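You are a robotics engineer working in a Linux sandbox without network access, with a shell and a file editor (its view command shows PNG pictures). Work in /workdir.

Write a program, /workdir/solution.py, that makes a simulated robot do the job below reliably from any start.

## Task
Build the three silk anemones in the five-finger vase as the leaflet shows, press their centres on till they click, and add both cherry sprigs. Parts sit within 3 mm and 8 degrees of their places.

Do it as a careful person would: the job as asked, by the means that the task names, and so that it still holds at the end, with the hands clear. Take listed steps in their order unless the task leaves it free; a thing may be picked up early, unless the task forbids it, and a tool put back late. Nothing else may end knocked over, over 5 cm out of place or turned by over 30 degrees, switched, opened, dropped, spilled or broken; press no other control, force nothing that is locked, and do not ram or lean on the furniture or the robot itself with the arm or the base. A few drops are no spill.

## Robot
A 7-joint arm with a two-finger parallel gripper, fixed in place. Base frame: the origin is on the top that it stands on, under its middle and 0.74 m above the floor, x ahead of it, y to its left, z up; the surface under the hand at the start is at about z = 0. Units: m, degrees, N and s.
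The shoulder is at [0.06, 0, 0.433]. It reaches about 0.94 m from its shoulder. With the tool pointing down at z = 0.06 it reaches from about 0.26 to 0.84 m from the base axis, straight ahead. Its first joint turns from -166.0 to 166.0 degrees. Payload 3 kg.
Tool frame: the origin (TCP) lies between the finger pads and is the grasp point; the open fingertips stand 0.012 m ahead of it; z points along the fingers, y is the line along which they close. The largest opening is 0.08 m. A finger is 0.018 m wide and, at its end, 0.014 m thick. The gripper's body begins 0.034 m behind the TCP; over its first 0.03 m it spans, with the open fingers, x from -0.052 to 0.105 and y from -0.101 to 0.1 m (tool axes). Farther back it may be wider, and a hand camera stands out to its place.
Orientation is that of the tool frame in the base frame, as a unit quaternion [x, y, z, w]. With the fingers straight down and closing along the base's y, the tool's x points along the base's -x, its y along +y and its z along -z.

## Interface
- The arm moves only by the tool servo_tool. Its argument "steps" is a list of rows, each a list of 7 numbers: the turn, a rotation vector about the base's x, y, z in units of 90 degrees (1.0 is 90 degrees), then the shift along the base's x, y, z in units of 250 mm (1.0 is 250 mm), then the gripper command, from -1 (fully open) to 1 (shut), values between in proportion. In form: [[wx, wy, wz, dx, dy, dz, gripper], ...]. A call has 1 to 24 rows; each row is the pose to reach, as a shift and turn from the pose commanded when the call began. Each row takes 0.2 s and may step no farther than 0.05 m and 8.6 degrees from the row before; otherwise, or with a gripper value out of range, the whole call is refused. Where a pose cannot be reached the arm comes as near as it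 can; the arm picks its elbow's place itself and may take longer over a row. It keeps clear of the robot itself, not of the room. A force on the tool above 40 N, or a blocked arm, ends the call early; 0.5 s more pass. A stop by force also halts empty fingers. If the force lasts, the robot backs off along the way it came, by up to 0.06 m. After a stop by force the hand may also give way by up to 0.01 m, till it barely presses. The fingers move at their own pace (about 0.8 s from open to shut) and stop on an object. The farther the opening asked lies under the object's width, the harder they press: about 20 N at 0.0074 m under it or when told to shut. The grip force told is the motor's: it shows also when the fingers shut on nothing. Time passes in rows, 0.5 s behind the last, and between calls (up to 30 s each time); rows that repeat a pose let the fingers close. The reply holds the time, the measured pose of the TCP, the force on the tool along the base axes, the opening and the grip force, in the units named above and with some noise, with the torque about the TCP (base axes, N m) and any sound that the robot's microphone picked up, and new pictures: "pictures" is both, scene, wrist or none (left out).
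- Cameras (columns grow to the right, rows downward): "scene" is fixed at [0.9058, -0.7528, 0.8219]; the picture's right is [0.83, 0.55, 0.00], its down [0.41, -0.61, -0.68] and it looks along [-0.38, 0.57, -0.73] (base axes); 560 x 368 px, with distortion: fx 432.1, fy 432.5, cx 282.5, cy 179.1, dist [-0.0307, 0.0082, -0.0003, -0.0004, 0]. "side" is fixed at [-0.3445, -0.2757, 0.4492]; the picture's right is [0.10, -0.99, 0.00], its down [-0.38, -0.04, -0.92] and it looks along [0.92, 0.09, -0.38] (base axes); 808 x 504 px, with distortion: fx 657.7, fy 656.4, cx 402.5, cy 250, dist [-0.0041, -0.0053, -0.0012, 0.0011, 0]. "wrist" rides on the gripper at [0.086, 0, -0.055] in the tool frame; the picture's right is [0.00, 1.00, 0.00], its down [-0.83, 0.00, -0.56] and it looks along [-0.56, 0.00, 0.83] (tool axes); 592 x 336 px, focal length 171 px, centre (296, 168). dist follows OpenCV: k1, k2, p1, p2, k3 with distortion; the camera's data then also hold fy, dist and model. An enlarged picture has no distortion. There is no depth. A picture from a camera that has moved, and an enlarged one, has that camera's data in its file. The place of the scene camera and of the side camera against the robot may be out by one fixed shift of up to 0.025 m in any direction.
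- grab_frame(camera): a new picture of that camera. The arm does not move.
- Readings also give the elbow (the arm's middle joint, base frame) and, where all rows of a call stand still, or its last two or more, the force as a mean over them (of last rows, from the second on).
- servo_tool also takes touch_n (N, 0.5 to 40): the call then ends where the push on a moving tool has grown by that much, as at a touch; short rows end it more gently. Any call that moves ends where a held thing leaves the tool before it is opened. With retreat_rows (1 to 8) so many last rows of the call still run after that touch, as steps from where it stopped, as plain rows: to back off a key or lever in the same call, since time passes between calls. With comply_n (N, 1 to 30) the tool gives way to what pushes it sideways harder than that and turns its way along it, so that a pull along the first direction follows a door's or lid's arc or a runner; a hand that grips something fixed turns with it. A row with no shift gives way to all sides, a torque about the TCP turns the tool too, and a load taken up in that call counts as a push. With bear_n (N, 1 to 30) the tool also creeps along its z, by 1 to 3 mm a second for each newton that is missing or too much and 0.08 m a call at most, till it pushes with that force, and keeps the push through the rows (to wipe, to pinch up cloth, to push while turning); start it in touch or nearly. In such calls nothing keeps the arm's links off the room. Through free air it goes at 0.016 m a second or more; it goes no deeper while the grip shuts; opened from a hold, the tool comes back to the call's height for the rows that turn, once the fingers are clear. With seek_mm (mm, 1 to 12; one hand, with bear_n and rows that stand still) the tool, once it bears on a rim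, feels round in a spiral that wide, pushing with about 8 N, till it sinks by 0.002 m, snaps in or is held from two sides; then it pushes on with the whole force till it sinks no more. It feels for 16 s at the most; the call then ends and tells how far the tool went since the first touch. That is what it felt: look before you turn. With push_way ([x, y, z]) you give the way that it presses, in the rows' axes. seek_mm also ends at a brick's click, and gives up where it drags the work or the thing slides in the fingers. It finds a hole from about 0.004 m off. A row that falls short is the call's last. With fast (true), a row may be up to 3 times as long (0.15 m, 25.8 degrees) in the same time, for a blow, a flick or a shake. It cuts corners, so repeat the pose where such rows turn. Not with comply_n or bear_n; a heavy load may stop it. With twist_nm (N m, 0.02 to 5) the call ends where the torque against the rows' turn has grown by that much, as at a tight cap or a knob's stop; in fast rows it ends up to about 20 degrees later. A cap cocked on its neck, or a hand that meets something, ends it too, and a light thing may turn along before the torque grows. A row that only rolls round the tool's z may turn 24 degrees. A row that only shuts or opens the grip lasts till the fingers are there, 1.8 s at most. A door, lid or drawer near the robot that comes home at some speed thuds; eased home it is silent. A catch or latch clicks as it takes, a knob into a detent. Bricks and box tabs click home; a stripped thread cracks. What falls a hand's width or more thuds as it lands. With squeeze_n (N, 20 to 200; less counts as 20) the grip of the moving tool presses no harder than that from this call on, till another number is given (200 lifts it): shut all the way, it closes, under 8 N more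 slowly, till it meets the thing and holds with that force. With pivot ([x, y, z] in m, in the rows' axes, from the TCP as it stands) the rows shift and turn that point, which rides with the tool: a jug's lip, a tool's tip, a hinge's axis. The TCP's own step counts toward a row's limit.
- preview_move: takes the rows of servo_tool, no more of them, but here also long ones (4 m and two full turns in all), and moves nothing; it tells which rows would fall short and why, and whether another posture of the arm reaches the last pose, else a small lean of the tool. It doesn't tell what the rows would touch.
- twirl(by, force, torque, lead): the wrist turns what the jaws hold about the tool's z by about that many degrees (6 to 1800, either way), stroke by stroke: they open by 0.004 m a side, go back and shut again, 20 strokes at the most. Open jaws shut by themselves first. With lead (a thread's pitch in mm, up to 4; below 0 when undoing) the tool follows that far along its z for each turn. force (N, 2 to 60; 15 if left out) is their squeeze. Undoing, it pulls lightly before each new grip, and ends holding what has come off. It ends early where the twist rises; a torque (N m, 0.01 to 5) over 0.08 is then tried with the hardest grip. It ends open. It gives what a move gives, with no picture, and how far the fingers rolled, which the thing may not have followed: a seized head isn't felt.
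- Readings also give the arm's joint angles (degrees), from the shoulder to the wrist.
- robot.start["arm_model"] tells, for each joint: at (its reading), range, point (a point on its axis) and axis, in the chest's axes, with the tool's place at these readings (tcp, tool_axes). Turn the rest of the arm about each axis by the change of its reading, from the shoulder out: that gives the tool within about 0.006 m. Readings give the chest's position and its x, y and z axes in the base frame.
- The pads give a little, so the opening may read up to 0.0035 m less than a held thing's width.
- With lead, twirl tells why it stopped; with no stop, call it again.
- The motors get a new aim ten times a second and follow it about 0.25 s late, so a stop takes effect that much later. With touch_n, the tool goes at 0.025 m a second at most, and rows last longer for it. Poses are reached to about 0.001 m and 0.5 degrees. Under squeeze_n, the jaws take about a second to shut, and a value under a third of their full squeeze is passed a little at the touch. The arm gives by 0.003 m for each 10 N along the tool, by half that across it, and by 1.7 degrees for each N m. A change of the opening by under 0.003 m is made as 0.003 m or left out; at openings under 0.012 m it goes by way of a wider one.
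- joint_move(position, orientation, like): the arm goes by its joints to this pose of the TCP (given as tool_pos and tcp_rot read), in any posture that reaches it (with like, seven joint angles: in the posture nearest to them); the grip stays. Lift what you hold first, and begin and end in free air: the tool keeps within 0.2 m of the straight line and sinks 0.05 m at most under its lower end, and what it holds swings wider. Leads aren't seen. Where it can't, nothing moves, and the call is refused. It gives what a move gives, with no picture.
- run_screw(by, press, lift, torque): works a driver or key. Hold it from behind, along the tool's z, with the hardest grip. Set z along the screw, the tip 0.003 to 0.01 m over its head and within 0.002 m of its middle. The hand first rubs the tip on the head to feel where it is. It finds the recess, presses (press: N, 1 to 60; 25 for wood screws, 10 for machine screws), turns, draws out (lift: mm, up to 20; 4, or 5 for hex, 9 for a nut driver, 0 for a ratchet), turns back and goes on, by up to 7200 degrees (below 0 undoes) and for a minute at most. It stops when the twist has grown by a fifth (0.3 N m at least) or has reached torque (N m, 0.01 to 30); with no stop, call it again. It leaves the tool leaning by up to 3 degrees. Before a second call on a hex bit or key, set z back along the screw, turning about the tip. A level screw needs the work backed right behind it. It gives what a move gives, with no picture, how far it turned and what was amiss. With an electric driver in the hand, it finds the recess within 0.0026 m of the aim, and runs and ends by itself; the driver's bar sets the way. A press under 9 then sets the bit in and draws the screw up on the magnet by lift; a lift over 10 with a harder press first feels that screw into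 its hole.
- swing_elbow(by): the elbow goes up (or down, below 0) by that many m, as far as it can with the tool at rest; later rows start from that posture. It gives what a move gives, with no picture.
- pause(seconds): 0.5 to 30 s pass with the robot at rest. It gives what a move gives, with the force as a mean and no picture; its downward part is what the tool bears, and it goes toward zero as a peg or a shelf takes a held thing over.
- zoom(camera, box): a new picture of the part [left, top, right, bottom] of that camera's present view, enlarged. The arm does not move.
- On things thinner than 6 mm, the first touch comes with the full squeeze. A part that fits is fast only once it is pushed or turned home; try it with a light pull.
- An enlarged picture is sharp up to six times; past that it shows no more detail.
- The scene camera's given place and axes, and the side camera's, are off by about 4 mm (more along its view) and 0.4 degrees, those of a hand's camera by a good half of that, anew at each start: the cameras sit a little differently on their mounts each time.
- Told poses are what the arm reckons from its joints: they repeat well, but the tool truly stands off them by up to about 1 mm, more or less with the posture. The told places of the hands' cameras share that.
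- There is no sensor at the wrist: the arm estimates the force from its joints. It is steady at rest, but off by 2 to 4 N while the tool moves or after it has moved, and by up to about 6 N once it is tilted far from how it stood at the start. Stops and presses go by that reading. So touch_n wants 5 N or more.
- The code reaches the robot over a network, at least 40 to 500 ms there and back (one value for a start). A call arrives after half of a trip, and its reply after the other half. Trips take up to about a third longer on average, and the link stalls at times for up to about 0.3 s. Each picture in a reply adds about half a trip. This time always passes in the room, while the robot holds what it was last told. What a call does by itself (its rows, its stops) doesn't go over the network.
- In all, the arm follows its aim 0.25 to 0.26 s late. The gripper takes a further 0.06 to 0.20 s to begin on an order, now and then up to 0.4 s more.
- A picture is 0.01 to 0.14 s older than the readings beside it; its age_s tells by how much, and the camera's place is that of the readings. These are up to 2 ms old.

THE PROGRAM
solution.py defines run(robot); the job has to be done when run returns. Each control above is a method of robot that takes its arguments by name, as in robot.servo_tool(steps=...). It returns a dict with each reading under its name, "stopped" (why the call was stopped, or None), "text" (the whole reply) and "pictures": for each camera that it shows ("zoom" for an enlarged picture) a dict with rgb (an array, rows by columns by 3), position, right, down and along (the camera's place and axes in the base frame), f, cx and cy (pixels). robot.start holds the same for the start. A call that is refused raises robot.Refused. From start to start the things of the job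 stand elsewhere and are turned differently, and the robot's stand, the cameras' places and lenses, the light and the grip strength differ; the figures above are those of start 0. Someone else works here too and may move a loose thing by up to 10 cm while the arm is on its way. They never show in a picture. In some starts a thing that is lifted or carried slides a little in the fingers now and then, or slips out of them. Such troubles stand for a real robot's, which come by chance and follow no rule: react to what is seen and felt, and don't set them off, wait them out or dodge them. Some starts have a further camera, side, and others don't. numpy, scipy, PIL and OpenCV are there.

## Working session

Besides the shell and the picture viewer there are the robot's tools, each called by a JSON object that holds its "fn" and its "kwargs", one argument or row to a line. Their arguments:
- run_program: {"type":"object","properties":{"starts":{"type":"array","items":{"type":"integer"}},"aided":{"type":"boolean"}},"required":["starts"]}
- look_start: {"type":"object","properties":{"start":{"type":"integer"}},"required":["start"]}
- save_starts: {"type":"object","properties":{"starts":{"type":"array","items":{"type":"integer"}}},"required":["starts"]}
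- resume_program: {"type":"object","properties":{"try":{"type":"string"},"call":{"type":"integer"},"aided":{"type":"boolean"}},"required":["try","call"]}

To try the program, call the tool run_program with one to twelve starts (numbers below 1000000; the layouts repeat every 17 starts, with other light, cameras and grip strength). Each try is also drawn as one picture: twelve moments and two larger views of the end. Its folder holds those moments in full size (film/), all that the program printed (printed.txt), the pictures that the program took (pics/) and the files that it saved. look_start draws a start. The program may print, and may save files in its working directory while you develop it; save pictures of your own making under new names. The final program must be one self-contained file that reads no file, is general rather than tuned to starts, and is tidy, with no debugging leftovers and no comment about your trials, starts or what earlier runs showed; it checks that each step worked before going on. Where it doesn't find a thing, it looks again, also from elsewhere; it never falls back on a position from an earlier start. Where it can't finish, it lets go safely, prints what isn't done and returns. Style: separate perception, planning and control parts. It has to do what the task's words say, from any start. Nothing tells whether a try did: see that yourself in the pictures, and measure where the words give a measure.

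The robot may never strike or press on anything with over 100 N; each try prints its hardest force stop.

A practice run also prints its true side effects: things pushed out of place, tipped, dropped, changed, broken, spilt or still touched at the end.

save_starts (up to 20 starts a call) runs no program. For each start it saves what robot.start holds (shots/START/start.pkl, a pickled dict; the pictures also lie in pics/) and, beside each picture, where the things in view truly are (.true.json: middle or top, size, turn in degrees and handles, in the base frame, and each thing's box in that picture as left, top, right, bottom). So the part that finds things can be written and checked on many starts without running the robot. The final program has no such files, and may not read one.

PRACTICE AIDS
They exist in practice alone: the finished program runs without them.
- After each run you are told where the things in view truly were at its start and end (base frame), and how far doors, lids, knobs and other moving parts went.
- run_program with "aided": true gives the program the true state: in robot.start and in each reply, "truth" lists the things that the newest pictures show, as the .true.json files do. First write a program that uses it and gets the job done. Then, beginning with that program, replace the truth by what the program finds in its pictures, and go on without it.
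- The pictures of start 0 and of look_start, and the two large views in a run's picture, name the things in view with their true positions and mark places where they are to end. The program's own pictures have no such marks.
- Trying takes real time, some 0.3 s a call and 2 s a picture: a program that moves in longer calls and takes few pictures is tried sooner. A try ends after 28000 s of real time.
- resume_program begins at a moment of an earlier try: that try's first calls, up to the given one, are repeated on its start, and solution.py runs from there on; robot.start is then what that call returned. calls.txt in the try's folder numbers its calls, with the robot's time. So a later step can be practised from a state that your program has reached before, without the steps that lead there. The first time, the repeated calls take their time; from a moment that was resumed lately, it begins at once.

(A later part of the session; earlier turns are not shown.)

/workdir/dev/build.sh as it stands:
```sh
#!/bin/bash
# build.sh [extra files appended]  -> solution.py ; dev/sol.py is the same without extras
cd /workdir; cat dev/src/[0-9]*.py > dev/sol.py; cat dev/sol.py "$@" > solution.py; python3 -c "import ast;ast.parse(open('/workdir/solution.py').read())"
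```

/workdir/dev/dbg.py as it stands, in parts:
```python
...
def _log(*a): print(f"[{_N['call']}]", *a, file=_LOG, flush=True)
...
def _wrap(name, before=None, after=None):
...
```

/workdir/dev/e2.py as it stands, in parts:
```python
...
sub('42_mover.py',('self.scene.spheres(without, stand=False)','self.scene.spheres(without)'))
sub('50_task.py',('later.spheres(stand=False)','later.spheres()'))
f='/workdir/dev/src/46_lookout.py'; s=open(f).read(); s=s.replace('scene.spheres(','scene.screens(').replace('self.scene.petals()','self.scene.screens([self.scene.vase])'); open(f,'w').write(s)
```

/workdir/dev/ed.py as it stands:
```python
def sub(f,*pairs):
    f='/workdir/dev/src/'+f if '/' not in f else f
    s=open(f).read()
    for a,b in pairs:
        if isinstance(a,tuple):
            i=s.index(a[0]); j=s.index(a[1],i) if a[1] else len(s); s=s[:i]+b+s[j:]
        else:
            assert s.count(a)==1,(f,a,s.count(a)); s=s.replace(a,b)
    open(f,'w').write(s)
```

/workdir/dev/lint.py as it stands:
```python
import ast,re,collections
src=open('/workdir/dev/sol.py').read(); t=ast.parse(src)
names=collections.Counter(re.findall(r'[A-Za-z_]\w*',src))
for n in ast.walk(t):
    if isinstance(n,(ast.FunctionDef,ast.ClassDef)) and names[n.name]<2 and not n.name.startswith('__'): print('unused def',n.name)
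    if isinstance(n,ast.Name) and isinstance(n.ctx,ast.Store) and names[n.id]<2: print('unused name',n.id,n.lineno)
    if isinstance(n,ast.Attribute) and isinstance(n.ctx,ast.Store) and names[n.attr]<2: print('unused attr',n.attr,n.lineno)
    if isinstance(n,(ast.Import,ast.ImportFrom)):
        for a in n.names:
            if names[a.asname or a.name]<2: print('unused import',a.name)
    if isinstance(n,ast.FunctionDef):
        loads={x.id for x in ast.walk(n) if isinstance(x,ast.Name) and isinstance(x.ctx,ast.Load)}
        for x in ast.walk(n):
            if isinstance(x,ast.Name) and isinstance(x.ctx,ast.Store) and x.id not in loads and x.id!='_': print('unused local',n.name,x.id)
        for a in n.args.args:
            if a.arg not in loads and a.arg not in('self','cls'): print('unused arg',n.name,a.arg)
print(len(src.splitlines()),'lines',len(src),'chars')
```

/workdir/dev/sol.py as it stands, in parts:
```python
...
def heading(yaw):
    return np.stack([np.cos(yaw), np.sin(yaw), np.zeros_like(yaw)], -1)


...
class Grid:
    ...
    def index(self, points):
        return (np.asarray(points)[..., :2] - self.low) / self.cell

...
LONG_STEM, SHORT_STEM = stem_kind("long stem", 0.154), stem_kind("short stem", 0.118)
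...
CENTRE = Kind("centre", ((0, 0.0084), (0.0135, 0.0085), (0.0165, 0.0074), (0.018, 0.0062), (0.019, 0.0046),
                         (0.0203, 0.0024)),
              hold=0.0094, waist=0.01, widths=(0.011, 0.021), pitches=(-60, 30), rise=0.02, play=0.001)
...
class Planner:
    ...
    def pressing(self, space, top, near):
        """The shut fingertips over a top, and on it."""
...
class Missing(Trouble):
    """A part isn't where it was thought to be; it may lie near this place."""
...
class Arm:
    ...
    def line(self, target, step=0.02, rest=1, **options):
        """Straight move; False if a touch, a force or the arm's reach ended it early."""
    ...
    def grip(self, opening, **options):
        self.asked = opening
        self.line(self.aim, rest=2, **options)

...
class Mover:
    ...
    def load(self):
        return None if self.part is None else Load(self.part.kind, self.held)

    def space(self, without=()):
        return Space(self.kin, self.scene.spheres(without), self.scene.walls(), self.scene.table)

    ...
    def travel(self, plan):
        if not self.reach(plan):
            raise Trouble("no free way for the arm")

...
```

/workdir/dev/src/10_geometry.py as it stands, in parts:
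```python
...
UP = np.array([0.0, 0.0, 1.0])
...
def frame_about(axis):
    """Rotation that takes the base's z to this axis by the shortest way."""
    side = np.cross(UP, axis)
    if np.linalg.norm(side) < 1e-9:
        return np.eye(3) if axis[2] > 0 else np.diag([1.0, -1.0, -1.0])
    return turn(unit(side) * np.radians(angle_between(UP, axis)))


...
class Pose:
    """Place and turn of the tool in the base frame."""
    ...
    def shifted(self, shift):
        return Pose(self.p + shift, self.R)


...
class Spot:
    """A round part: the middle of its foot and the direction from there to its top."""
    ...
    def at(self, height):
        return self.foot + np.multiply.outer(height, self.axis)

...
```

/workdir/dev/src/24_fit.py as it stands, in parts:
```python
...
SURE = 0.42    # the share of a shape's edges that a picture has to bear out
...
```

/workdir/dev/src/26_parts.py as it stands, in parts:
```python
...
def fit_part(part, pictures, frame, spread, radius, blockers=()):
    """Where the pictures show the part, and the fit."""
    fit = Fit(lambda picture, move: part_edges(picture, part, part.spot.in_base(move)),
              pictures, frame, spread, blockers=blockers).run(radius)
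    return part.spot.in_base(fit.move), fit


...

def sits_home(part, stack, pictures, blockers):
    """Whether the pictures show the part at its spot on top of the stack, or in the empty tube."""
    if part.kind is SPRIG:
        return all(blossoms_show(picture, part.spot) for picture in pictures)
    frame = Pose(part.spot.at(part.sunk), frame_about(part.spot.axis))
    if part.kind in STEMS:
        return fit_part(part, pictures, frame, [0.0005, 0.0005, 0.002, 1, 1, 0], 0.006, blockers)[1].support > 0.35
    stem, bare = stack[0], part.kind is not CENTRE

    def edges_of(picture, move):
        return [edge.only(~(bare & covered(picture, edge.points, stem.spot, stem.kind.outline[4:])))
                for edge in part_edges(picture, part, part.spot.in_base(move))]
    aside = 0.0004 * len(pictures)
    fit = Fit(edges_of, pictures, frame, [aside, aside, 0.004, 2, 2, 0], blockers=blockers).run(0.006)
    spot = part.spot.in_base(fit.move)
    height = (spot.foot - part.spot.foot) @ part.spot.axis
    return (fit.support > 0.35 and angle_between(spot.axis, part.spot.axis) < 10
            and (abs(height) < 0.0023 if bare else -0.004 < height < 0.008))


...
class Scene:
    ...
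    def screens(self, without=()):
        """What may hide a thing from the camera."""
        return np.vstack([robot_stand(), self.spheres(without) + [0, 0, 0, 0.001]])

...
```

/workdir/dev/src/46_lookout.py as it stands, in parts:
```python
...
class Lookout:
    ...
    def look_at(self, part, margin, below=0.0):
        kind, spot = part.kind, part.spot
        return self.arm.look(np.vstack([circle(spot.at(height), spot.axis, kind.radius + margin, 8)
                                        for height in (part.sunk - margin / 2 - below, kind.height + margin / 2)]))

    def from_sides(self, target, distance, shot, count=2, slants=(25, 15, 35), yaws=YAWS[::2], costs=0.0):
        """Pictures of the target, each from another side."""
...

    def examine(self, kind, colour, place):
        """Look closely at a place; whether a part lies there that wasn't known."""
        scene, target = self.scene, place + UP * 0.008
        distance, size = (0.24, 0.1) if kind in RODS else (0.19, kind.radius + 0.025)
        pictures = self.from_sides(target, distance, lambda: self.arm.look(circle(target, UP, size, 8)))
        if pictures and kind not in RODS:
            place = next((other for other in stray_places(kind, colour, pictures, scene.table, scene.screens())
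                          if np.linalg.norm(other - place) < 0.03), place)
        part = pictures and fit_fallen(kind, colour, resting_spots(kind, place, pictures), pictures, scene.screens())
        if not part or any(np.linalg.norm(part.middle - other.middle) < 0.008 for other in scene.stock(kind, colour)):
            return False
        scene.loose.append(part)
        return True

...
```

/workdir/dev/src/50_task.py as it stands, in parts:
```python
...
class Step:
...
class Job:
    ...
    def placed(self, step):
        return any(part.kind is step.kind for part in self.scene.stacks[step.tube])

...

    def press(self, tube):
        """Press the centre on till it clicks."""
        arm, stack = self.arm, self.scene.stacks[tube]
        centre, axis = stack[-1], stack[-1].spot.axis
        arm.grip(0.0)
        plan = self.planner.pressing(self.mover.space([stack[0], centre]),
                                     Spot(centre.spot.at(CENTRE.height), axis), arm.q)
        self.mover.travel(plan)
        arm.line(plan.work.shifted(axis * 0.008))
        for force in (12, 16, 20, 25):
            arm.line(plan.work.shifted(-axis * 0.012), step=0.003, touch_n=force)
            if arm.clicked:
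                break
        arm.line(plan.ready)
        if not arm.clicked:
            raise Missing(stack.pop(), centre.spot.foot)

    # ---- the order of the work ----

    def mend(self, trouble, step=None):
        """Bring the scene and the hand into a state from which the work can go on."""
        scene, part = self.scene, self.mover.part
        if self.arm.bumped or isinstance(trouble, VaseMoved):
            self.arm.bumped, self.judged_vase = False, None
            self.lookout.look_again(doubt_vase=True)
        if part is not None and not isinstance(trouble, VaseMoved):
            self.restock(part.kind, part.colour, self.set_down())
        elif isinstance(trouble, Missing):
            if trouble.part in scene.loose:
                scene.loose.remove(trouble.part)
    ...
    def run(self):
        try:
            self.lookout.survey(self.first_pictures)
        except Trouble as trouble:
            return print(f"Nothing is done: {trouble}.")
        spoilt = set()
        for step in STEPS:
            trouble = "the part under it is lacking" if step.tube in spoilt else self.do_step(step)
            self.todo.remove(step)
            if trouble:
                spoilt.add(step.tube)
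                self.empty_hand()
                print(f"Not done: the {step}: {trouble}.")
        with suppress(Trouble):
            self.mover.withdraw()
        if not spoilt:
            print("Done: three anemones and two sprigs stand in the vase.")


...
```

```bash
cd /workdir; cat dev/src/40_control.py dev/src/42_mover.py; sed -n 335,392p dev/src/26_parts.py
```

```text
# ======================================================================================
# Control: moving
# ======================================================================================

class Trouble(Exception):
    """A step didn't work out."""


class Missing(Trouble):
    """A part isn't where it was thought to be; it may lie near this place."""

    def __init__(self, part, near, what="isn't where it should be"):
        super().__init__(f"the {part} {what}")
        self.part, self.near = part, near


class Lost(Trouble):
    """A part isn't to be seen anywhere."""


class VaseMoved(Trouble):
    """The vase doesn't show where it was."""


class Arm:
    """The robot's controls in metres and poses, with the pose it was last told kept track of."""

    FULL_OPENING, SHUT = 0.08, 0.001
    FINEST = 5500.0      # pixels for a metre; finer pictures show more than the known shapes hold

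    def __init__(self, robot):
        self.robot = robot
        self.clicked = self.touched = False
        self.bumped = False      # into something, on a way that was thought to be free
        self._read(robot.start)
        self.aim = self.pose
        self.asked = min(self.opening, self.FULL_OPENING)
        self.camera_error, self.cast = np.zeros(6), None
        self.lens = Picture(robot.start["pictures"]["wrist"])
        self.mount = Pose(self.pose.to_tool(self.lens.eye), self.pose.R.T @ self.lens.R)

    def _call(self, control, **arguments):
        try:
            return getattr(self.robot, control)(**arguments)
        except self.robot.Refused as refusal:
            raise Trouble(f"the robot refuses a call ({refusal})") from refusal

    def _read(self, reply):
        self.pose = Pose(np.array(reply["tool_pos"], float), Rotation.from_quat(reply["tcp_rot"]).as_matrix())
        self.q = np.radians(reply["joint angles"])
        self.opening = reply["grip_width"]
        self.force = np.array(reply["contact_force"], float)
        self.slipped = "left the tool" in reply["text"]
        self.clicked |= "snap" in reply["text"]

    def _servo(self, rows, end, **options):
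        """Send the rows; True if all of them ran."""
        before = self.pose, self.q
        reply = self._call("servo_tool", steps=[[float(x) for x in row] for row in rows], **options)
        self._read(reply)
        if "arm was blocked" in reply["text"]:
            self.joint_move(*before)
            raise Trouble("the arm is blocked")
        self.touched = bool(reply["stopped"]) and not self.slipped
        cut_short = bool(reply["stopped"]) or "out of reach" in reply["text"]
        give = 0.003 + 0.0004 * np.linalg.norm(self.force)
        if cut_short or np.linalg.norm(self.pose.p - end.p) > give:
            self.aim = self.pose
            return False
        self.aim = end
        return True

    def _rows(self, target, step):
        shift, spin = target.p - self.aim.p, rotvec_of(target.R @ self.aim.R.T)
        count = max(1, int(np.ceil(max(np.linalg.norm(shift) / step, np.degrees(np.linalg.norm(spin)) / 6))))
        grip = float(np.clip(1 - 2 * self.asked / self.FULL_OPENING, -1, 1))
        shares = np.arange(1, count + 1) / count
        return [[*(spin * s / (np.pi / 2)), *(shift * s / 0.25), grip] for s in shares], shift, spin

    def line(self, target, step=0.02, rest=1, **options):
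        """Straight move; False if a touch, a force or the arm's reach ended it early."""
        while True:
            rows, shift, spin = self._rows(target, step)
            if len(rows) + rest <= 24:
                return self._servo(rows + rows[-1:] * rest, target, **options)
            share = min(20, len(rows) - 1) / len(rows)
            end = Pose(self.aim.p + shift * share, turn(spin * share) @ self.aim.R)
            if not self._servo(rows[:min(20, len(rows) - 1)], end, **options):
                return False

    def settle(self, target, within=0.0003, tries=3):
        """Go to the target and take out what the joints' friction leaves over."""
        if not self.line(target):
            return False
        for _ in range(tries):
            miss = target.p - self.pose.p
            if np.linalg.norm(miss) < within * 1.5:
                break
            if not self.line(self.aim.shifted(miss * 0.8)):
                return False
        return True

    def grip(self, opening, **options):
        self.asked = opening
        self.line(self.aim, rest=2, **options)

    def ease_open(self, opening, dwell):
        """Open in small steps of so many rows each, so that what was held doesn't follow a finger."""
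        widths = np.linspace(self.opening, opening, max(2, int((opening - self.opening) / 0.004) + 1))[1:]
        rows = [[0] * 6 + [1 - 2 * width / self.FULL_OPENING] for width in (*widths, opening) for _ in range(dwell)]
        self.asked = opening
        for at in range(0, len(rows), 24):
            self._servo(rows[at:at + 24], self.aim)

    def joint_move(self, pose, q):
        """Whether the arm arrived; None if it refused to go."""
        try:
            reply = self.robot.joint_move(position=[float(x) for x in pose.p],
                                          orientation=[float(x) for x in Rotation.from_matrix(pose.R).as_quat()],
                                          like=[float(x) for x in np.degrees(q)])
        except self.robot.Refused:
            return None
        self._read(reply)
        self.bumped |= bool(reply["stopped"]) and not self.slipped
        arrived = not reply["stopped"] and np.linalg.norm(self.pose.p - pose.p) < 0.004
        self.aim = pose if arrived else self.pose
        return arrived

    def _pixels(self, points):
        self.lens.told = Pose(self.pose.to_base(self.mount.p), self.pose.R @ self.mount.R)
        return np.clip(self.lens.correct(self.camera_error).project(points), 0, self.lens.size)

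    def _zoom(self, middle, factor):
        half = self.lens.size / factor / 2
        middle = np.clip(middle, half, self.lens.size - half)
        reply = self._call("zoom", camera="wrist", box=[float(x) for x in (*(middle - half), *(middle + half))])
        return Picture(reply["pictures"]["zoom"], self.camera_error, self.pose, self.opening, self.cast)

    def look(self, points):
        """A picture of the hand's camera, enlarged so far as these points stay in it."""
        uv = self._pixels(points)
        factor = (self.lens.size / np.maximum(np.ptp(uv, axis=0), 1)).min()
        factor = min(factor, self.FINEST / self.lens.scale(np.mean(points, 0)))
        return self._zoom((uv.min(0) + uv.max(0)) / 2, np.clip(factor, 1.05, 6.0))

    def look_ahead(self, target):
        """All that the hand's camera sees short of the fingers, round the target."""
        return self._zoom([self._pixels(target)[0], 0.0], 1.56)

    def look_from_afar(self):
        """Pictures of the cameras that are fixed in the room."""
        names = [name for name in self.robot.start["pictures"] if name != "wrist"]
        return [Picture(self._call("grab_frame", camera=name)["pictures"][name]) for name in names]


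class Mover:
    """Takes the hand, with what it holds, through the known scene."""

    def __init__(self, robot, scene):
        self.arm, self.kin, self.scene = Arm(robot), Kinematics(robot.start), scene
        self.planner = Planner(self.kin, self.arm.mount)
        self.part = self.held = None     # what the fingers hold, and its spot in tool axes
        self.trail = []                  # the postures that the arm has passed through

    @property
    def load(self):
        return None if self.part is None else Load(self.part.kind, self.held)

    def space(self, without=()):
        return Space(self.kin, self.scene.spheres(without), self.scene.walls(), self.scene.table)

    def unknown_space(self):
        """Before the room is known: high over the table, and inside each long edge that may have a wall."""
        table = self.scene.table
        walls = [(table.share(0, side) - side * table.across * 0.02, -side * table.across) for side in (1, -1)]
        walls = [wall for wall in walls
                 if Space(self.kin, [], [wall]).gap(self.arm.q[None], Arm.FULL_OPENING)[0] > -0.06]
        lid = sheet(table.share(-1, -1) + UP * 0.2, *(2 * Table.HALF[:, None] * [table.along, table.across]), 0.08)
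        lid = lid[np.linalg.norm((lid - self.kin.shoulder)[:, :2], axis=1) > 0.2]
        return Space(self.kin, balls(lid, 0.06), walls)

    def check_hold(self):
        if self.part is not None and (self.arm.slipped or self.arm.opening < self.part.kind.widths[0]):
            self.arm.grip(0.0)
            if self.arm.opening < Arm.SHUT:
                part, near = self.part, self.held.in_base(self.arm.pose).foot
                self.part = self.held = None
                raise Missing(part, near)

    def let_go(self):
        """A ring's thin rim may cling to a pad; what the ring rests on needs time to draw it off."""
        kind, self.part, self.held = self.part.kind, None, None
        self.arm.ease_open(open_width(kind), 14 if kind in RINGS else 1)

    def catches(self, part, held):
        """Shut the fingers to feel whether the part that they let go has stayed between them."""
        self.arm.grip(0.0)
        if self.arm.opening > Arm.SHUT:
            self.part, self.held = part, held
        return self.part is not None

    def rise(self, height):
        self.arm.line(self.arm.aim.shifted(UP * max(height - self.arm.aim.p[2], 0.0)), rest=0)

    def withdraw(self):
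        """Take the hand well away from the flowers."""
        arm, yaws = self.arm, YAWS[::2]
        if not self.reach(self.planner.view(self.space(), self.scene.vase.mouth(2).at(0.1), 0.3, yaws, (35, 25, 45),
                                            arm.q, arm.opening, self.load, np.zeros(len(yaws)))):
            self.rise(0.3)

    def reach(self, plan, space=None):
        """Go to the plan's pose in free air; whether there was a way."""
        way = plan and find_way(space or self.space(), self.arm.opening, self.load, self.arm.q, plan.q, self.trail)
        return bool(way) and all(self._hop(q) for q in way)

    def travel(self, plan):
        if not self.reach(plan):
            raise Trouble("no free way for the arm")

    def _hop(self, q, splits=3):
        """One straight move of the joints; in halves where the arm won't take it whole."""
        arm, pose = self.arm, self.kin.forward(q)
        arrived = arm.joint_move(pose, q)
        if arrived is None and splits:
            return self._hop((arm.q + q) / 2, splits - 1) and self._hop(q, splits - 1)
        if arrived is None:
            arrived = arm.line(pose)
        self.trail.append(arm.q)
        self.check_hold()
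        return arrived
    def parts(self):
        return self.loose + [part for stack in self.stacks for part in stack]

    @property
    def known(self):
        return all(thing is not None for thing in (self.vase, self.rack, self.leaflet))

    def stock(self, kind, colour):
        return [part for part in self.loose if part.kind is kind and part.colour == colour]

    def spheres(self, without=()):
        things = [thing for thing in [self.vase, self.rack, self.leaflet] + self.parts
                  if thing is not None and not any(thing is other for other in without)]
        return np.vstack([thing.spheres() for thing in things])

    def screens(self, without=()):
        """What may hide a thing from the camera."""
        return np.vstack([robot_stand(), self.spheres(without) + [0, 0, 0, 0.001]])

    def walls(self):
        """The room's walls run along the table behind the leaflet and past the end it stands at."""
        table = self.table
        along, across, _ = np.sign(table.local(self.leaflet.middle + self.leaflet.across * Leaflet.DEPTH))
        plate = np.array(STAND)[CORNERS, np.arange(3)]
        end = max(Table.HALF[0] + 0.07, (along * table.local(plate)[:, 0]).max() + 0.03)
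        return [(table.share(0, across), -across * table.across),
                (table.place([along * end, 0, 0]), -along * table.along)]

    def entry(self, tube):
        """What the next part of this tube goes to first: the mouth, or the tip of the stem's pin."""
        stack = self.stacks[tube]
        return Spot(stack[0].spot.at(stack[0].kind.height), stack[0].spot.axis) if stack else self.vase.mouth(tube)

    def seat(self, tube, kind):
        """Where the next part of this tube belongs."""
        stack = self.stacks[tube]
        if not stack:
            mouth = self.vase.mouth(tube)
            return Spot(mouth.at(-Vase.DEPTH), mouth.axis)
        stem = stack[0]
        below = sum(part.kind.rise + part.kind.play for part in stack)
        return Spot(stem.spot.at(stem.kind.height - PIN_LENGTH + below + kind.play), stem.spot.axis)

    def move_stack(self, tube, move):
        for part in self.stacks[tube]:
            part.spot = part.spot.in_base(move)

    def move_vase(self, vase):
        """The vase is the same either way round; it keeps the nearer of the two headings."""
        self.vase = self.vase or vase
        spin = turn(UP * ((vase.yaw - self.vase.yaw + np.pi / 2) % np.pi - np.pi / 2))
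        move = Pose(vase.middle - spin @ self.vase.middle, spin)
        self.vase = Vase(vase.middle, self.vase.yaw + rotvec_of(spin)[2])
        for tube in range(5):
            self.move_stack(tube, move)
```

```bash
cd /workdir; cat dev/g.py; cat dev/r1.py | head -30; cat dev/shim.py; grep -n "zoom" runs/103_start1040/calls.txt | awk '{printf "%s ", $1}' | sed 's/[0-9]*://g'; sed -n 1,96p dev/src/26_parts.py
```

```text
"""g.py run cols scale a-b|n,n : montage of a plain run's pictures by call number"""
import sys,glob,os,cv2,numpy as np
from data import mont
def table(run):
    d='/workdir/runs/'+run
    calls=[(int(l.split()[0]),l.split()[1]) for l in open(d+'/calls.txt') if l.split() and l.split()[0].isdigit() and l.split()[-1]=='zoom']
    files=sorted(glob.glob(d+'/pics/*_zoom.png'),key=lambda f:int(os.path.basename(f).split('_')[0]))
    return [(c,t,f) for (c,t),f in zip(calls,files)]
if __name__=='__main__':
    T=table(sys.argv[1]); want=set()
    for a in sys.argv[4].split(','):
        lo,hi=(a.split('-')+[a])[:2]; want|=set(range(int(lo),int(hi)+1))
    ims=[]
    for c,t,f in T:
        if c in want:
            im=cv2.imread(f)[:,:,::-1].copy()
            if not os.environ.get('W'): im=im[:,96:496].copy()
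            cv2.putText(im,f'{c} {t}s',(4,22),0,0.7,(255,255,0),2); ims.append(im)
    mont(ims,int(sys.argv[2]),float(sys.argv[3]))
from vt import *
def scene(xy=(0.707,0.433),axis=S.UP):
    j=base(5); s=j.scene; s.loose=[p for p in s.loose if p.kind in (S.CENTRE,S.SPRIG)]
    red=int(np.argmax([s.vase.mouth(t).foot[0] for t in range(5)]))
    for t,k0,col in ((red,S.SHORT_STEM,'red'),(2,S.LONG_STEM,'white'),(4-red,S.SHORT_STEM,'blue')):
        for k,c in ((k0,'green'),(S.CALYX,'green'),(S.LARGE_RING,col)): s.stacks[t].append(j.seated(S.Step(t,k,c)))
    part=S.Part(S.SMALL_RING,'blue',S.resting(S.SMALL_RING,np.array([*xy,0.008]),axis)); s.loose.append(part); return j,part
if __name__=='__main__':
  for axis in (S.UP,-S.UP):
    j,part=scene(axis=axis); sp=j.mover.space([part]); print(j.scene.walls(), j.scene.vase, part.spot)
    o=j.any_grasp([part]); print('any',o and o[1].cost)
    for g in S.grasps_of(part)+S.makeshift_grasps_of(part,sp.spheres)[:16]:
        R=g.turns; work=S.Pose(part.spot.foot-S.apply(R,g.held.foot),R); back=S.unit(S.UP-R[:,:,2])
        gaps=np.min([sp.hand_gap(work.shifted(back*S.HOVER*sh),0.061,low_pads=True) for sh in (0,.5,1)],0)
        out=[]
        for i in np.flatnonzero(gaps>0.003):
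            q=j.mover.kin.inverse(S.Pose(work.p[i],R[i]))
            if len(q): out.append((i*10,round(gaps[i]*1e3),round(sp.arm_gap(q,0.061).max()*1e3)))
        print(round(np.degrees(np.arccos(-R[0][2,2]))),(gaps>0.003).sum(),[tuple(map(int,o)) for o in out])


class _Shim:
    """A resumed robot whose start holds a wrist picture."""
    def __init__(s, r):
        s.r, s.start = r, dict(r.start)
        s.start["pictures"] = {c: r.grab_frame(camera=c)["pictures"][c] for c in ("scene", "wrist")}
    def __getattr__(s, n): return getattr(s.r, n)
3 5 7 9 11 13 15 17 19 21 23 26 29 47 48 55 57 60 64 67 82 83 90 92 95 99 102 125 126 133 135 138 143 146 162 163 167 169 172 175 178 198 199 204 206 209 215 218 230 231 235 237 240 243 246 260 261 267 269 274 278 281 300 301 305 307 312 316 319 333 334 341 343 348 352 355 374 375 380 382 387 390 393 411 412 416 418 423 428 431 446 447 454 456 461 465 468 483 484 488 490 493 501 504 531 532 536 538 541 551 554 569 570 577 579 582 592 595 609 610 617 619 622 625 628 643 644 651 653 656 

def rod_edges(picture, spot, pieces, low, **traits):
    """The silhouette of convex pieces on one axis, from a height up; each piece has a weight."""
    edges = []
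    for outline, weight in pieces:
        if outline[-1][0] > low + 0.002:
            cut = ((low, outline[0][1]),) + outline[1:] if outline[0][0] < low else outline
            edge = outline_edge(picture, spot, cut, **traits)
            keep = (edge.points - spot.foot) @ spot.axis > (low + 0.0005 if low else -1)
            for other, _ in pieces:
                if other is not outline and other[-1][0] > low + 0.002:
                    keep &= ~covered(picture, edge.points, spot, other)
            edges.append(replace(edge.only(keep), weight=weight))
    return edges


def foot_edge(picture, kind, spot):
    """The end of a rod, as far as it shows past the rod's wider top."""
    top, traits = (kind.outline[2:], {"darker": True}) if kind is SPRIG else (kind.outline[1:], {"colour": "olive"})
    edge = circle_edge(picture, spot, 0.0005, SHAFT_RADIUS, 36, **traits)
    down = unit(picture.project(spot.foot) - picture.project(spot.at(0.01)))
    edge = replace(edge.only(edge.normals @ down > 0.4), weight=0.4)
    return edge.only(~covered(picture, edge.points, spot, top) & ~picture.behind_hand(edge.points))


def tip_edge(picture, kind, spot):
    """The end of a stem's pin; in the shade of the fingers it has no colour."""
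    edge = outline_edge(picture, spot, kind.outline[5:], 32, darker=True)
    up = unit(picture.project(spot.at(kind.height)) - picture.project(spot.at(kind.height - 0.01)))
    return replace(edge.only(edge.normals @ up > 0.5), weight=0.3)


def foot_shows(picture, kind, spot, blockers):
    edge = foot_edge(picture, kind, spot)
    edge = edge.only(~hidden_by(blockers, picture.eye, edge.points))
    if edge.weight < 0.2 or not picture.inside(picture.project(edge.points), 3).all():
        return False
    found, strength = nearest_steps(picture, edge, 1.5)
    if edge.colour:
        strength *= 1 - picture.sample(picture.colour("green"), found + 4 * edge.normals)
    return strength.mean() > 0.45


def stick_edges(picture, part, spot):
    """The edges of a stem or a sprig; where it stands in a hole, that hole's rim is one of them."""
    kind = part.kind
    if part.sunk:
        end = circle_edge(picture, spot, part.sunk, Rack.BORE_RADIUS, 24, darker=True, weight=0.5)
        end = end.only(~covered(picture, end.points, spot, ((part.sunk, SHAFT_RADIUS), (0.06, SHAFT_RADIUS)), 0.0)
                       & ~covered(picture, end.points, spot, kind.outline[2:], 0.002))
    else:
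        end = foot_edge(picture, kind, spot)
    if kind in STEMS:
        shaft, collar, pin = ((0, SHAFT_RADIUS), kind.outline[1]), kind.outline[1:4], kind.outline[4:]
        ends = [end] if part.sunk else [end, tip_edge(picture, kind, spot)]
        return ends + rod_edges(picture, spot, [(shaft, 0.35), (collar, 0.3), (pin, 0.35)], part.sunk, colour="olive")
    head = outline_edge(picture, spot, kind.outline[2:], colour="pink", weight=0.3, rough=True)
    shaft = rod_edges(picture, spot, [(((0, 0.0037), (0.066, SHAFT_RADIUS)), 0.9)], part.sunk, darker=True)[0]
    return [end, head, shaft.only(~covered(picture, shaft.points, spot, kind.outline[2:], 0.003))]


def centre_edges(picture, spot):
    """Its string of gold beads, and its dark outline away from them."""
    beads = circle_edge(picture, spot, BEADS_HEIGHT, BEADS_RADIUS, 48, colour="gold", beads=True, weight=0.7)
    body = outline_edge(picture, spot, CENTRE.outline, darker=True, weight=0.8)
    heights = (body.points - spot.foot) @ spot.axis
    return [beads.only(~hidden_by(balls(spot.at(np.array([0.006, 0.0115])), 0.0085), picture.eye, beads.points)),
            body.only((heights < 0.006) | (heights > 0.0145)), replace(body, rough=True, weight=0.3)]


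def part_edges(picture, part, spot):
    """The edges of a part at this spot."""
    kind = part.kind
    if kind in RODS:
        return stick_edges(picture, part, spot)
    if kind is CENTRE:
        return centre_edges(picture, spot)
    facing = unit(picture.eye - spot.foot) @ spot.axis
    weight = min(1, 2 * abs(facing))
    hole = circle_edge(picture, spot, kind.rise if facing > 0 else COUNTERSINK, HOLE_RADIUS, 24,
                       darker=True, weight=0.4 * weight)
    if kind is CALYX and facing < -0.4:
        return [circle_edge(picture, spot, *kind.outline[1], 64, colour="green", weight=0.4), hole,
                circle_edge(picture, spot, 0.0, HOLE_RADIUS + COUNTERSINK, 32, weight=0.2)]
    if kind is CALYX:
        rim = (circle_edge(picture, spot, kind.rise, 0.0135, 64) if facing > 0.4
               else outline_edge(picture, spot, kind.outline))
        return [replace(rim, colour="green", weight=0.6), hole]
    hub = circle_edge(picture, spot, kind.rise if facing > 0 else 0.0, HUB_RADIUS, 48, weight=0.6 * weight)
    petals = outline_edge(picture, spot, [(height - 0.001, radius - 0.001) for height, radius in kind.outline[1:]],
                          colour=part.colour if part.colour in COLOURS else "plain", weight=0.6, rough=True)
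    return [petals] + [edge.only(seen_through(picture, edge.points, spot, kind.height - 0.001, kind.radius - 0.001)
                                 | (facing < 0)) for edge in (hub, hole)]
```

```bash
cd /workdir/dev; python3 g.py 103_start1040 4 0.8 261,274,375,387,484,490,493,501,610,617,619,622
```

```text
(no output)
```

View /workdir/dev/m.png

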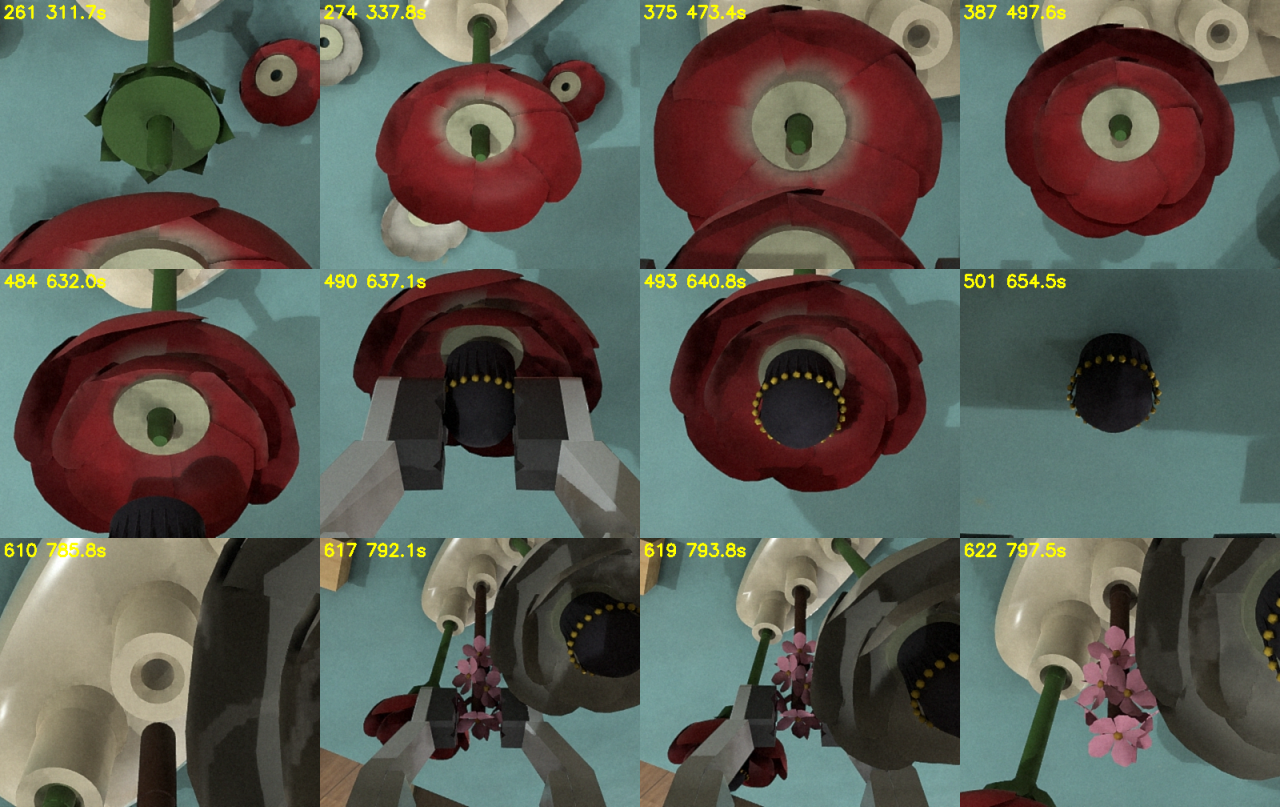

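```bash
cd /workdir/dev; python3 g.py 103_start1040 4 0.8 231,240,334,348,447,461,570,577,579,582,610,644
```

```text
(no output)
```

View /workdir/dev/m.png

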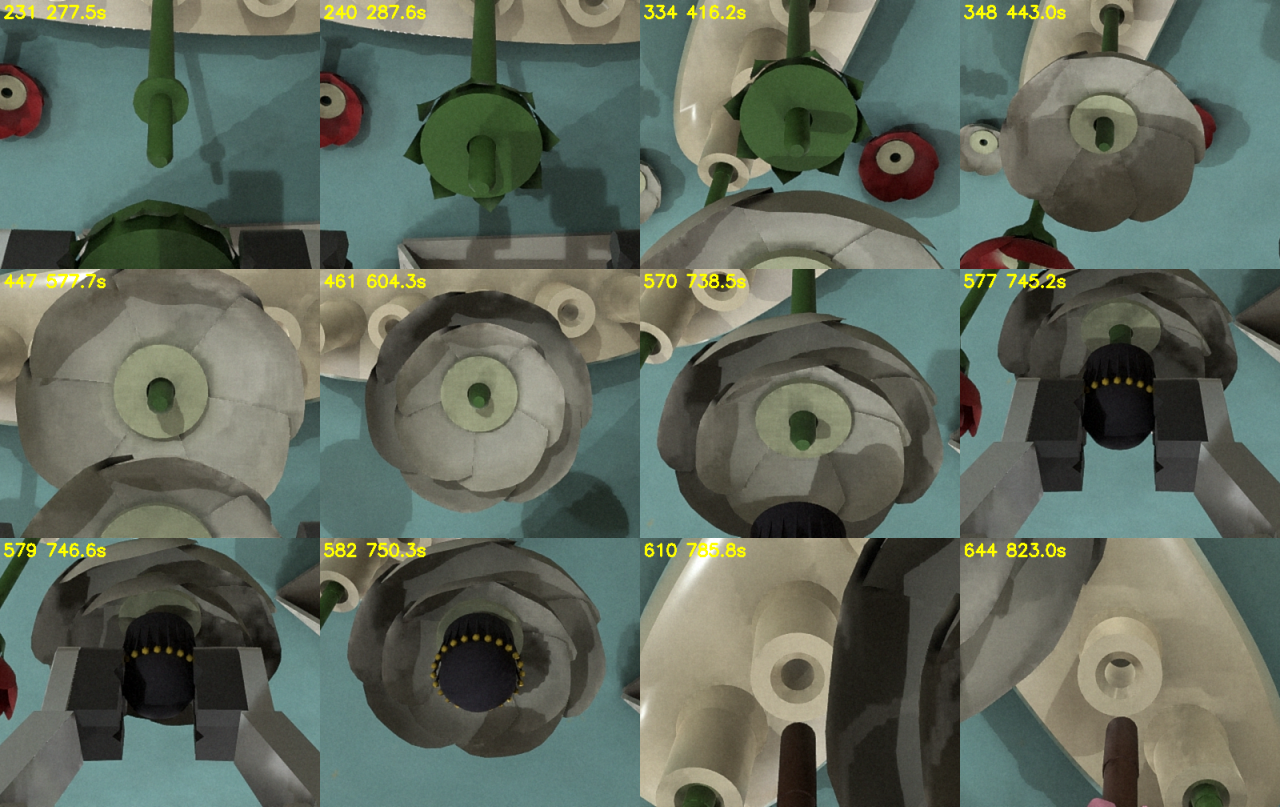

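```bash
cd /workdir/dev; cp -r src src_d; sed -n 1,60p src/10_geometry.py | grep -n "def \|class "; grep -n "def \|^class " src/10_geometry.py; grep -n "^SURE\|^HOVER" src/*.py; cat > e5.py <<'E'
from ed import sub
sub('26_parts.py',('''def sits_home(part, stack''','''def fit_flower(stack, pictures, blockers):
    """Fit how a finished flower leans in its tube, by its centre."""
    stem = stack[0]
    frame = Pose(stem.spot.at(stem.sunk), frame_about(stem.spot.axis))
    return max((fit_part(stack[-1], pictures, frame, [0.0002, 0.0002, 0.0007, 1.5, 1.5, 0], reach, blockers)[1]
                for reach in (0.008, 0.003)), key=lambda fit: fit.support)


def sits_home(part, stack'''),
('''    def move_stack(self, tube, move):''','''    def lean(self, tube):
        """The way from a tube's axis to the topmost part of its flower."""
        mouth = self.vase.mouth(tube)
        way = self.stacks[tube][-1].middle - mouth.foot
        return way - mouth.axis * (way @ mouth.axis)

    def move_stack(self, tube, move):'''))
sub('46_lookout.py',('''    def examine(self, kind''','''    def measure_flower(self, tube):
        """Look at a finished flower from two sides; whether it shows."""
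        scene, stack = self.scene, self.scene.stacks[tube]
        pictures = self.from_sides(stack[-1].middle, 0.15, lambda: self.look_at(stack[-1], 0.014))
        fit = pictures and fit_flower(stack, pictures, scene.screens(stack + [scene.vase]))
        if not fit or fit.support < SURE:
            return False
        scene.move_stack(tube, fit.move)
        return True

    def examine(self, kind'''))
sub('50_task.py',('''    def press(self, tube):
        """Press the centre on till it clicks."""
        arm, stack = self.arm, self.scene.stacks[tube]
        centre, axis = stack[-1], stack[-1].spot.axis
        arm.grip(0.0)
        plan = self.planner.pressing(self.mover.space([stack[0], centre]),
                                     Spot(centre.spot.at(CENTRE.height), axis), arm.q)
        self.mover.travel(plan)
        arm.line(plan.work.shifted(axis * 0.008))
        for force in (12, 16, 20, 25):
''','''    def poise(self, tube):
        """Bring the shut fingertips just over a flower's centre; returns the plan for pressing on it."""
        arm, stack = self.arm, self.scene.stacks[tube]
        centre, axis = stack[-1], stack[-1].spot.axis
        arm.grip(0.0)
        plan = self.planner.pressing(self.mover.space([stack[0], centre]),
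                                     Spot(centre.spot.at(CENTRE.height), axis), arm.q)
        self.mover.travel(plan)
        arm.line(plan.work.shifted(axis * 0.008))
        return plan

    def press(self, tube):
        """Press the centre on till it clicks."""
        arm, stack, plan = self.arm, self.scene.stacks[tube], self.poise(tube)
        centre, axis = stack[-1], stack[-1].spot.axis
        for force in (12, 16, 20, 25):
'''),
('''            raise Missing(stack.pop(), centre.spot.foot)
''','''            raise Missing(stack.pop(), centre.spot.foot)

    def straighten(self, tube):
        """Draw a finished flower that leans in its upright tube back into line; whether it stands so."""
        arm, scene = self.arm, self.scene
        for _ in range(4):
            if not self.lookout.measure_flower(tube) or np.linalg.norm(scene.lean(tube)) < 0.002:
                break
            if arm.line(self.poise(tube).work.shifted(UP * -0.012), step=0.002, touch_n=6):
                break
            arm.line(arm.aim.shifted(UP * -0.0015))
            arm.line(arm.aim.shifted(-scene.lean(tube)), step=0.001)
            arm.line(arm.aim.shifted(UP * 0.04), step=0.005)
'''))
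E
python3 e5.py; grep -n "FLOWERS" src/*.py; sed -n '/^class Fit/,/^def /p' src/24_fit.py | head -120
```

```text
9:def unit(v):
14:def turn(rotvec):
18:def rotvec_of(matrix):
22:def angle_between(a, b):
27:def heading(yaw):
31:def frame_about(axis):
39:def circle(centre, axis, radius, count=48):
44:def segment(a, b, spacing):
49:def sheet(corner, edge_a, edge_b, spacing):
55:def tool_rotation(yaw, pitch=0.0, axis=UP):
9:def unit(v):
14:def turn(rotvec):
18:def rotvec_of(matrix):
22:def angle_between(a, b):
27:def heading(yaw):
31:def frame_about(axis):
39:def circle(centre, axis, radius, count=48):
44:def segment(a, b, spacing):
49:def sheet(corner, edge_a, edge_b, spacing):
55:def tool_rotation(yaw, pitch=0.0, axis=UP):
66:class Pose:
71:    def to_base(self, points):
74:    def to_tool(self, points):
77:    def shifted(self, shift):
82:class Spot:
87:    def at(self, height):
90:    def in_tool(self, pose):
93:    def in_base(self, pose):
98:class Grid:
104:    def points(self, height=0.0):
108:    def place(self, column_row):
112:    def index(self, points):
src/24_fit.py:7:SURE = 0.42    # the share of a shape's edges that a picture has to bear out
src/34_plans.py:8:HOVER = 0.045
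src/50_task.py:17:FLOWERS = {0: "red", 4: "blue", 2: "white"}    # tube and colour; the tall middle one is dressed last
src/50_task.py:21:            for tube, petals in FLOWERS.items()]
class Fit:
    """Moves a shape, within what is known of it beforehand, till its edges lie on the pictures'.

    edges_of(picture, move) gives the edges of the shape after the rigid move (a Pose). The shape
    may shift along and turn about the axes of `frame` by about `spread` (three lengths, three
    angles in degrees); with camera_spread the hand camera's mounting error is fitted as well.
    """

    def __init__(self, edges_of, pictures, frame, spread, camera_spread=np.zeros(6), blockers=()):
        self.edges_of, self.pictures, self.frame, self.blockers = edges_of, pictures, frame, blockers
        self.spread = np.concatenate([spread, camera_spread]) * np.tile(np.repeat([1, np.pi / 180], 3), 2)
        self.first_error = pictures[0].error
        self.x = np.zeros(12)
        self.support = self.visible = 0.0
        self.supports = [0.0] * len(pictures)

    @property
    def score(self):
        """For telling rival fits apart."""
        return self.support * min(self.visible, 1.0)

    @property
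    def merit(self):
        """For rivals of which more or less is hidden: the edges that show count for or against each."""
        return (self.support - SURE) * self.visible

    @property
    def move(self):
        return self._move(self.x)

    @property
    def camera_error(self):
        return self.first_error + (self.x * self.spread)[6:]

    def _move(self, x):
        shift, spin = (x * self.spread)[:6].reshape(2, 3) @ self.frame.R.T
        R = turn(spin)
        return Pose(self.frame.p + shift - R @ self.frame.p, R)

    def _edges(self, picture):
        whole = self.edges_of(picture, self.move)
        edges = [edge.only(picture.inside(picture.project(edge.points), 3) & ~picture.behind_hand(edge.points)
                           & ~hidden_by(self.blockers, picture.eye, edge.points)) for edge in whole]
        return [edge for edge in edges if len(edge.points) > 2]

    def _solve(self, matches, tolerance):
        """Matches: picture, points, places found, normals, weights. Returns the misses in pixels."""
        unmoved = [self.move.to_tool(match[1]) for match in matches]
        weights = np.concatenate([match[4] for match in matches])

        def misses(x):
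            move = self._move(x)
            if self.spread[6:].any():
                for picture in self.pictures:
                    picture.correct(self.first_error + (x * self.spread)[6:])
            return np.concatenate([np.sum((picture.project(move.to_base(points)) - found) * normals, 1)
                                   for points, (picture, _, found, normals, _) in zip(unmoved, matches)])
        miss = misses(self.x)
        slope = np.stack([(misses(self.x + 1e-3 * nudge) - miss) / 1e-3 if spread else 0 * miss
                          for nudge, spread in zip(np.eye(12), self.spread)], 1)
        change = np.zeros(12)
        for _ in range(6):
            trust = weights * 24 / (1 + ((miss + slope @ change) / tolerance) ** 2) / tolerance ** 2
            weighted = slope.T * trust
            change = -np.linalg.solve(weighted @ slope + np.eye(12), weighted @ miss + self.x)
        self.x = self.x + change
        return misses(self.x)

    def search(self, radius):
        """Coarse step: shift the edges as a whole, by up to this many metres."""
        matches = []
        for picture in self.pictures:
            edges = self._edges(picture)
            if edges:
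                points = np.vstack([edge.points for edge in edges])
                pixels = max(radius * picture.scale(points.mean(0)), 3.0)
                found = picture.project(points) + best_shift(picture, edges, pixels)
                matches += [(picture, points, found, np.broadcast_to(way, found.shape),
                             np.full(len(points), (pixels / 14 + 1) ** -2 * pixels ** 2 / len(points)))
                            for way in np.eye(2)]
        if matches:
            self._solve(matches, pixels)
        return self

    def refine(self, radii=(4.0, 2.5, 2.0)):
        """Fine steps: draw each edge point to the nearest step in colour."""
        for radius in radii:
            matches, whole = [], dict.fromkeys(self.pictures, 1e-9)
            for picture in self.pictures:
                for edge in self._edges(picture):
                    if not edge.rough:
                        found, strength = nearest_steps(picture, edge, radius)
                        matches.append((picture, edge.points, found, edge.normals,
                                        strength * edge.weight / len(found)))
                        whole[picture] += edge.weight
            if not matches:
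                self.support = self.visible = 0.0
                break
            borne = np.concatenate([match[4] for match in matches]) * (np.abs(self._solve(matches, radius / 3)) < 1.3)
            self.support, self.visible = borne.sum() / sum(whole.values()), np.mean(list(whole.values()))
            self.supports = [borne[[match[0] is picture for match in matches for _ in match[4]]].sum() / whole[picture]
                             for picture in self.pictures]
        return self

    def run(self, radius):
        return self.search(radius).search(radius / 4).refine()


def mouth_edges(picture, mouth, empty=True):
```

```bash
cd /workdir/dev; cat > e6.py <<'E'
from ed import sub
import re
s=open('src/50_task.py').read()
a=s.index('    def straighten(self, tube):'); b=s.index('    # ---- the order of the work ----')
s=s[:a]+'''    def leans(self):
        return self.lookout.measure_flower(MIDDLE) and np.linalg.norm(self.scene.lean(MIDDLE)) > 0.002

    def straighten(self):
        """The middle flower can come to rest leaning in its tube: draw it upright by its centre. False if it stays."""
        arm = self.arm
        with suppress(Trouble):
            for _ in range(3):
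                if not self.leans():
                    return True
                if not arm.line(self.poise(MIDDLE).work.shifted(UP * -0.012), step=0.002, touch_n=6):
                    arm.line(arm.aim.shifted(UP * -0.0015))
                    arm.line(arm.aim.shifted(-self.scene.lean(MIDDLE)), step=0.001)
                arm.line(arm.aim.shifted(UP * 0.04), step=0.005)
            return not self.leans()
        return False

'''+s[b:]
open('src/50_task.py','w').write(s)
sub('50_task.py',
('''FLOWERS = {0: "red", 4: "blue", 2: "white"}    # tube and colour; the tall middle one is dressed last
STEPS = ([Step(2, LONG_STEM''','''MIDDLE = 2
FLOWERS = {0: "red", 4: "blue", MIDDLE: "white"}    # tube and colour; the tall middle one is dressed last
STEPS = ([Step(MIDDLE, LONG_STEM'''),
('''        spoilt = set()
''','''        spoilt, upright = set(), True
'''),
('''                print(f"Not done: the {step}: {trouble}.")
''','''                print(f"Not done: the {step}: {trouble}.")
            elif MIDDLE not in spoilt and self.placed(Step(MIDDLE, CENTRE, "dark")):
                upright = self.straighten()
'''),
('''        if not spoilt:
''','''        if not upright:
            print("Not done: the middle flower leans in its tube.")
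        elif not spoilt:
'''))
E
python3 e6.py
cat > inj3.py <<'E'

_RND = np.random.default_rng()
_st = Job.straighten
def _true(j):
    r = j.arm.robot.grab_frame(camera='scene'); t = r.get('truth') or []
    c = [x for x in t if 'centre' in str(x.get('name'))]; v = [x for x in t if 'vase' in str(x.get('name'))]
    g = lambda x: np.array(x.get('middle') or x.get('top'))
    return (g(max(c, key=lambda x: g(x)[2])) - g(v[0])) * 1e3 if c and v else str(t)[:300]
def _straighten(self):
    arm = self.arm
    _log('!! after press', _st(self), self.scene.lean(2) * 1e3, 'true', _true(self))
    for i in range(3):
        if not arm.line(self.poise(2).work.shifted(UP * -0.012), step=0.002, touch_n=6):
            arm.line(arm.aim.shifted(UP * -0.0015))
            arm.line(arm.aim.shifted(heading(np.array(_RND.uniform(0, 6.283))) * 0.0065), step=0.001)
        arm.line(arm.aim.shifted(UP * 0.04), step=0.005)
        _log('!! INJECT true', _true(self))
        _log('!! straightened', _st(self), self.scene.lean(2) * 1e3, 'true', _true(self))
    return True
Job.straighten = _straighten
_wrap('leans', None, lambda j, r: f"!! leans {r} {j.scene.lean(2) * 1e3}")
STEPS = [s for s in STEPS if s.tube == 2]
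E
cd ..; python3 - <<'E'
import json,glob
f=sorted(glob.glob('/workdir/shots/*/pics/*scene*.true.json'))[0]; print(str(json.load(open(f)))[:500])
E
dev/build.sh dev/dbg.py dev/inj3.py; python3 dev/lint.py
```

```text
{'time_s': 0.0, 'things': [{'name': 'five-finger vase', 'centre': [0.414, -0.091, 0.04], 'size': [0.22, 0.076, 0.08], 'yaw': 113.0, 'tilt': 0, 'foot_top_z': [0.0, 0.08], 'box': [244, 114, 282, 187]}, {'name': 'short flower stem', 'centre': [0.116, -0.239, 0.065], 'size': [0.014, 0.014, 0.118], 'yaw': -5.0, 'tilt': 0, 'foot_top_z': [0.006, 0.124], 'box': [132, 111, 143, 141]}, {'name': 'calyx', 'centre': [0.28, -0.115, 0.005], 'size': [0.028, 0.028, 0.01], 'yaw': -140.0, 'tilt': 0, 'foot_top_z': 
2991 lines 149078 chars
```

```bash
cd /workdir; sed -i "s/np.array(x.get('middle') or x.get('top'))/np.array(x['centre'])/" dev/inj3.py; dev/build.sh dev/dbg.py dev/inj3.py; grep -n "def _true" -A5 solution.py
```

```text
3093:def _true(j):
3094-    r = j.arm.robot.grab_frame(camera='scene'); t = r.get('truth') or []
3095-    c = [x for x in t if 'centre' in str(x.get('name'))]; v = [x for x in t if 'vase' in str(x.get('name'))]
3096-    g = lambda x: np.array(x['centre'])
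3097-    return (g(max(c, key=lambda x: g(x)[2])) - g(v[0])) * 1e3 if c and v else str(t)[:300]
3098-def _straighten(self):
```

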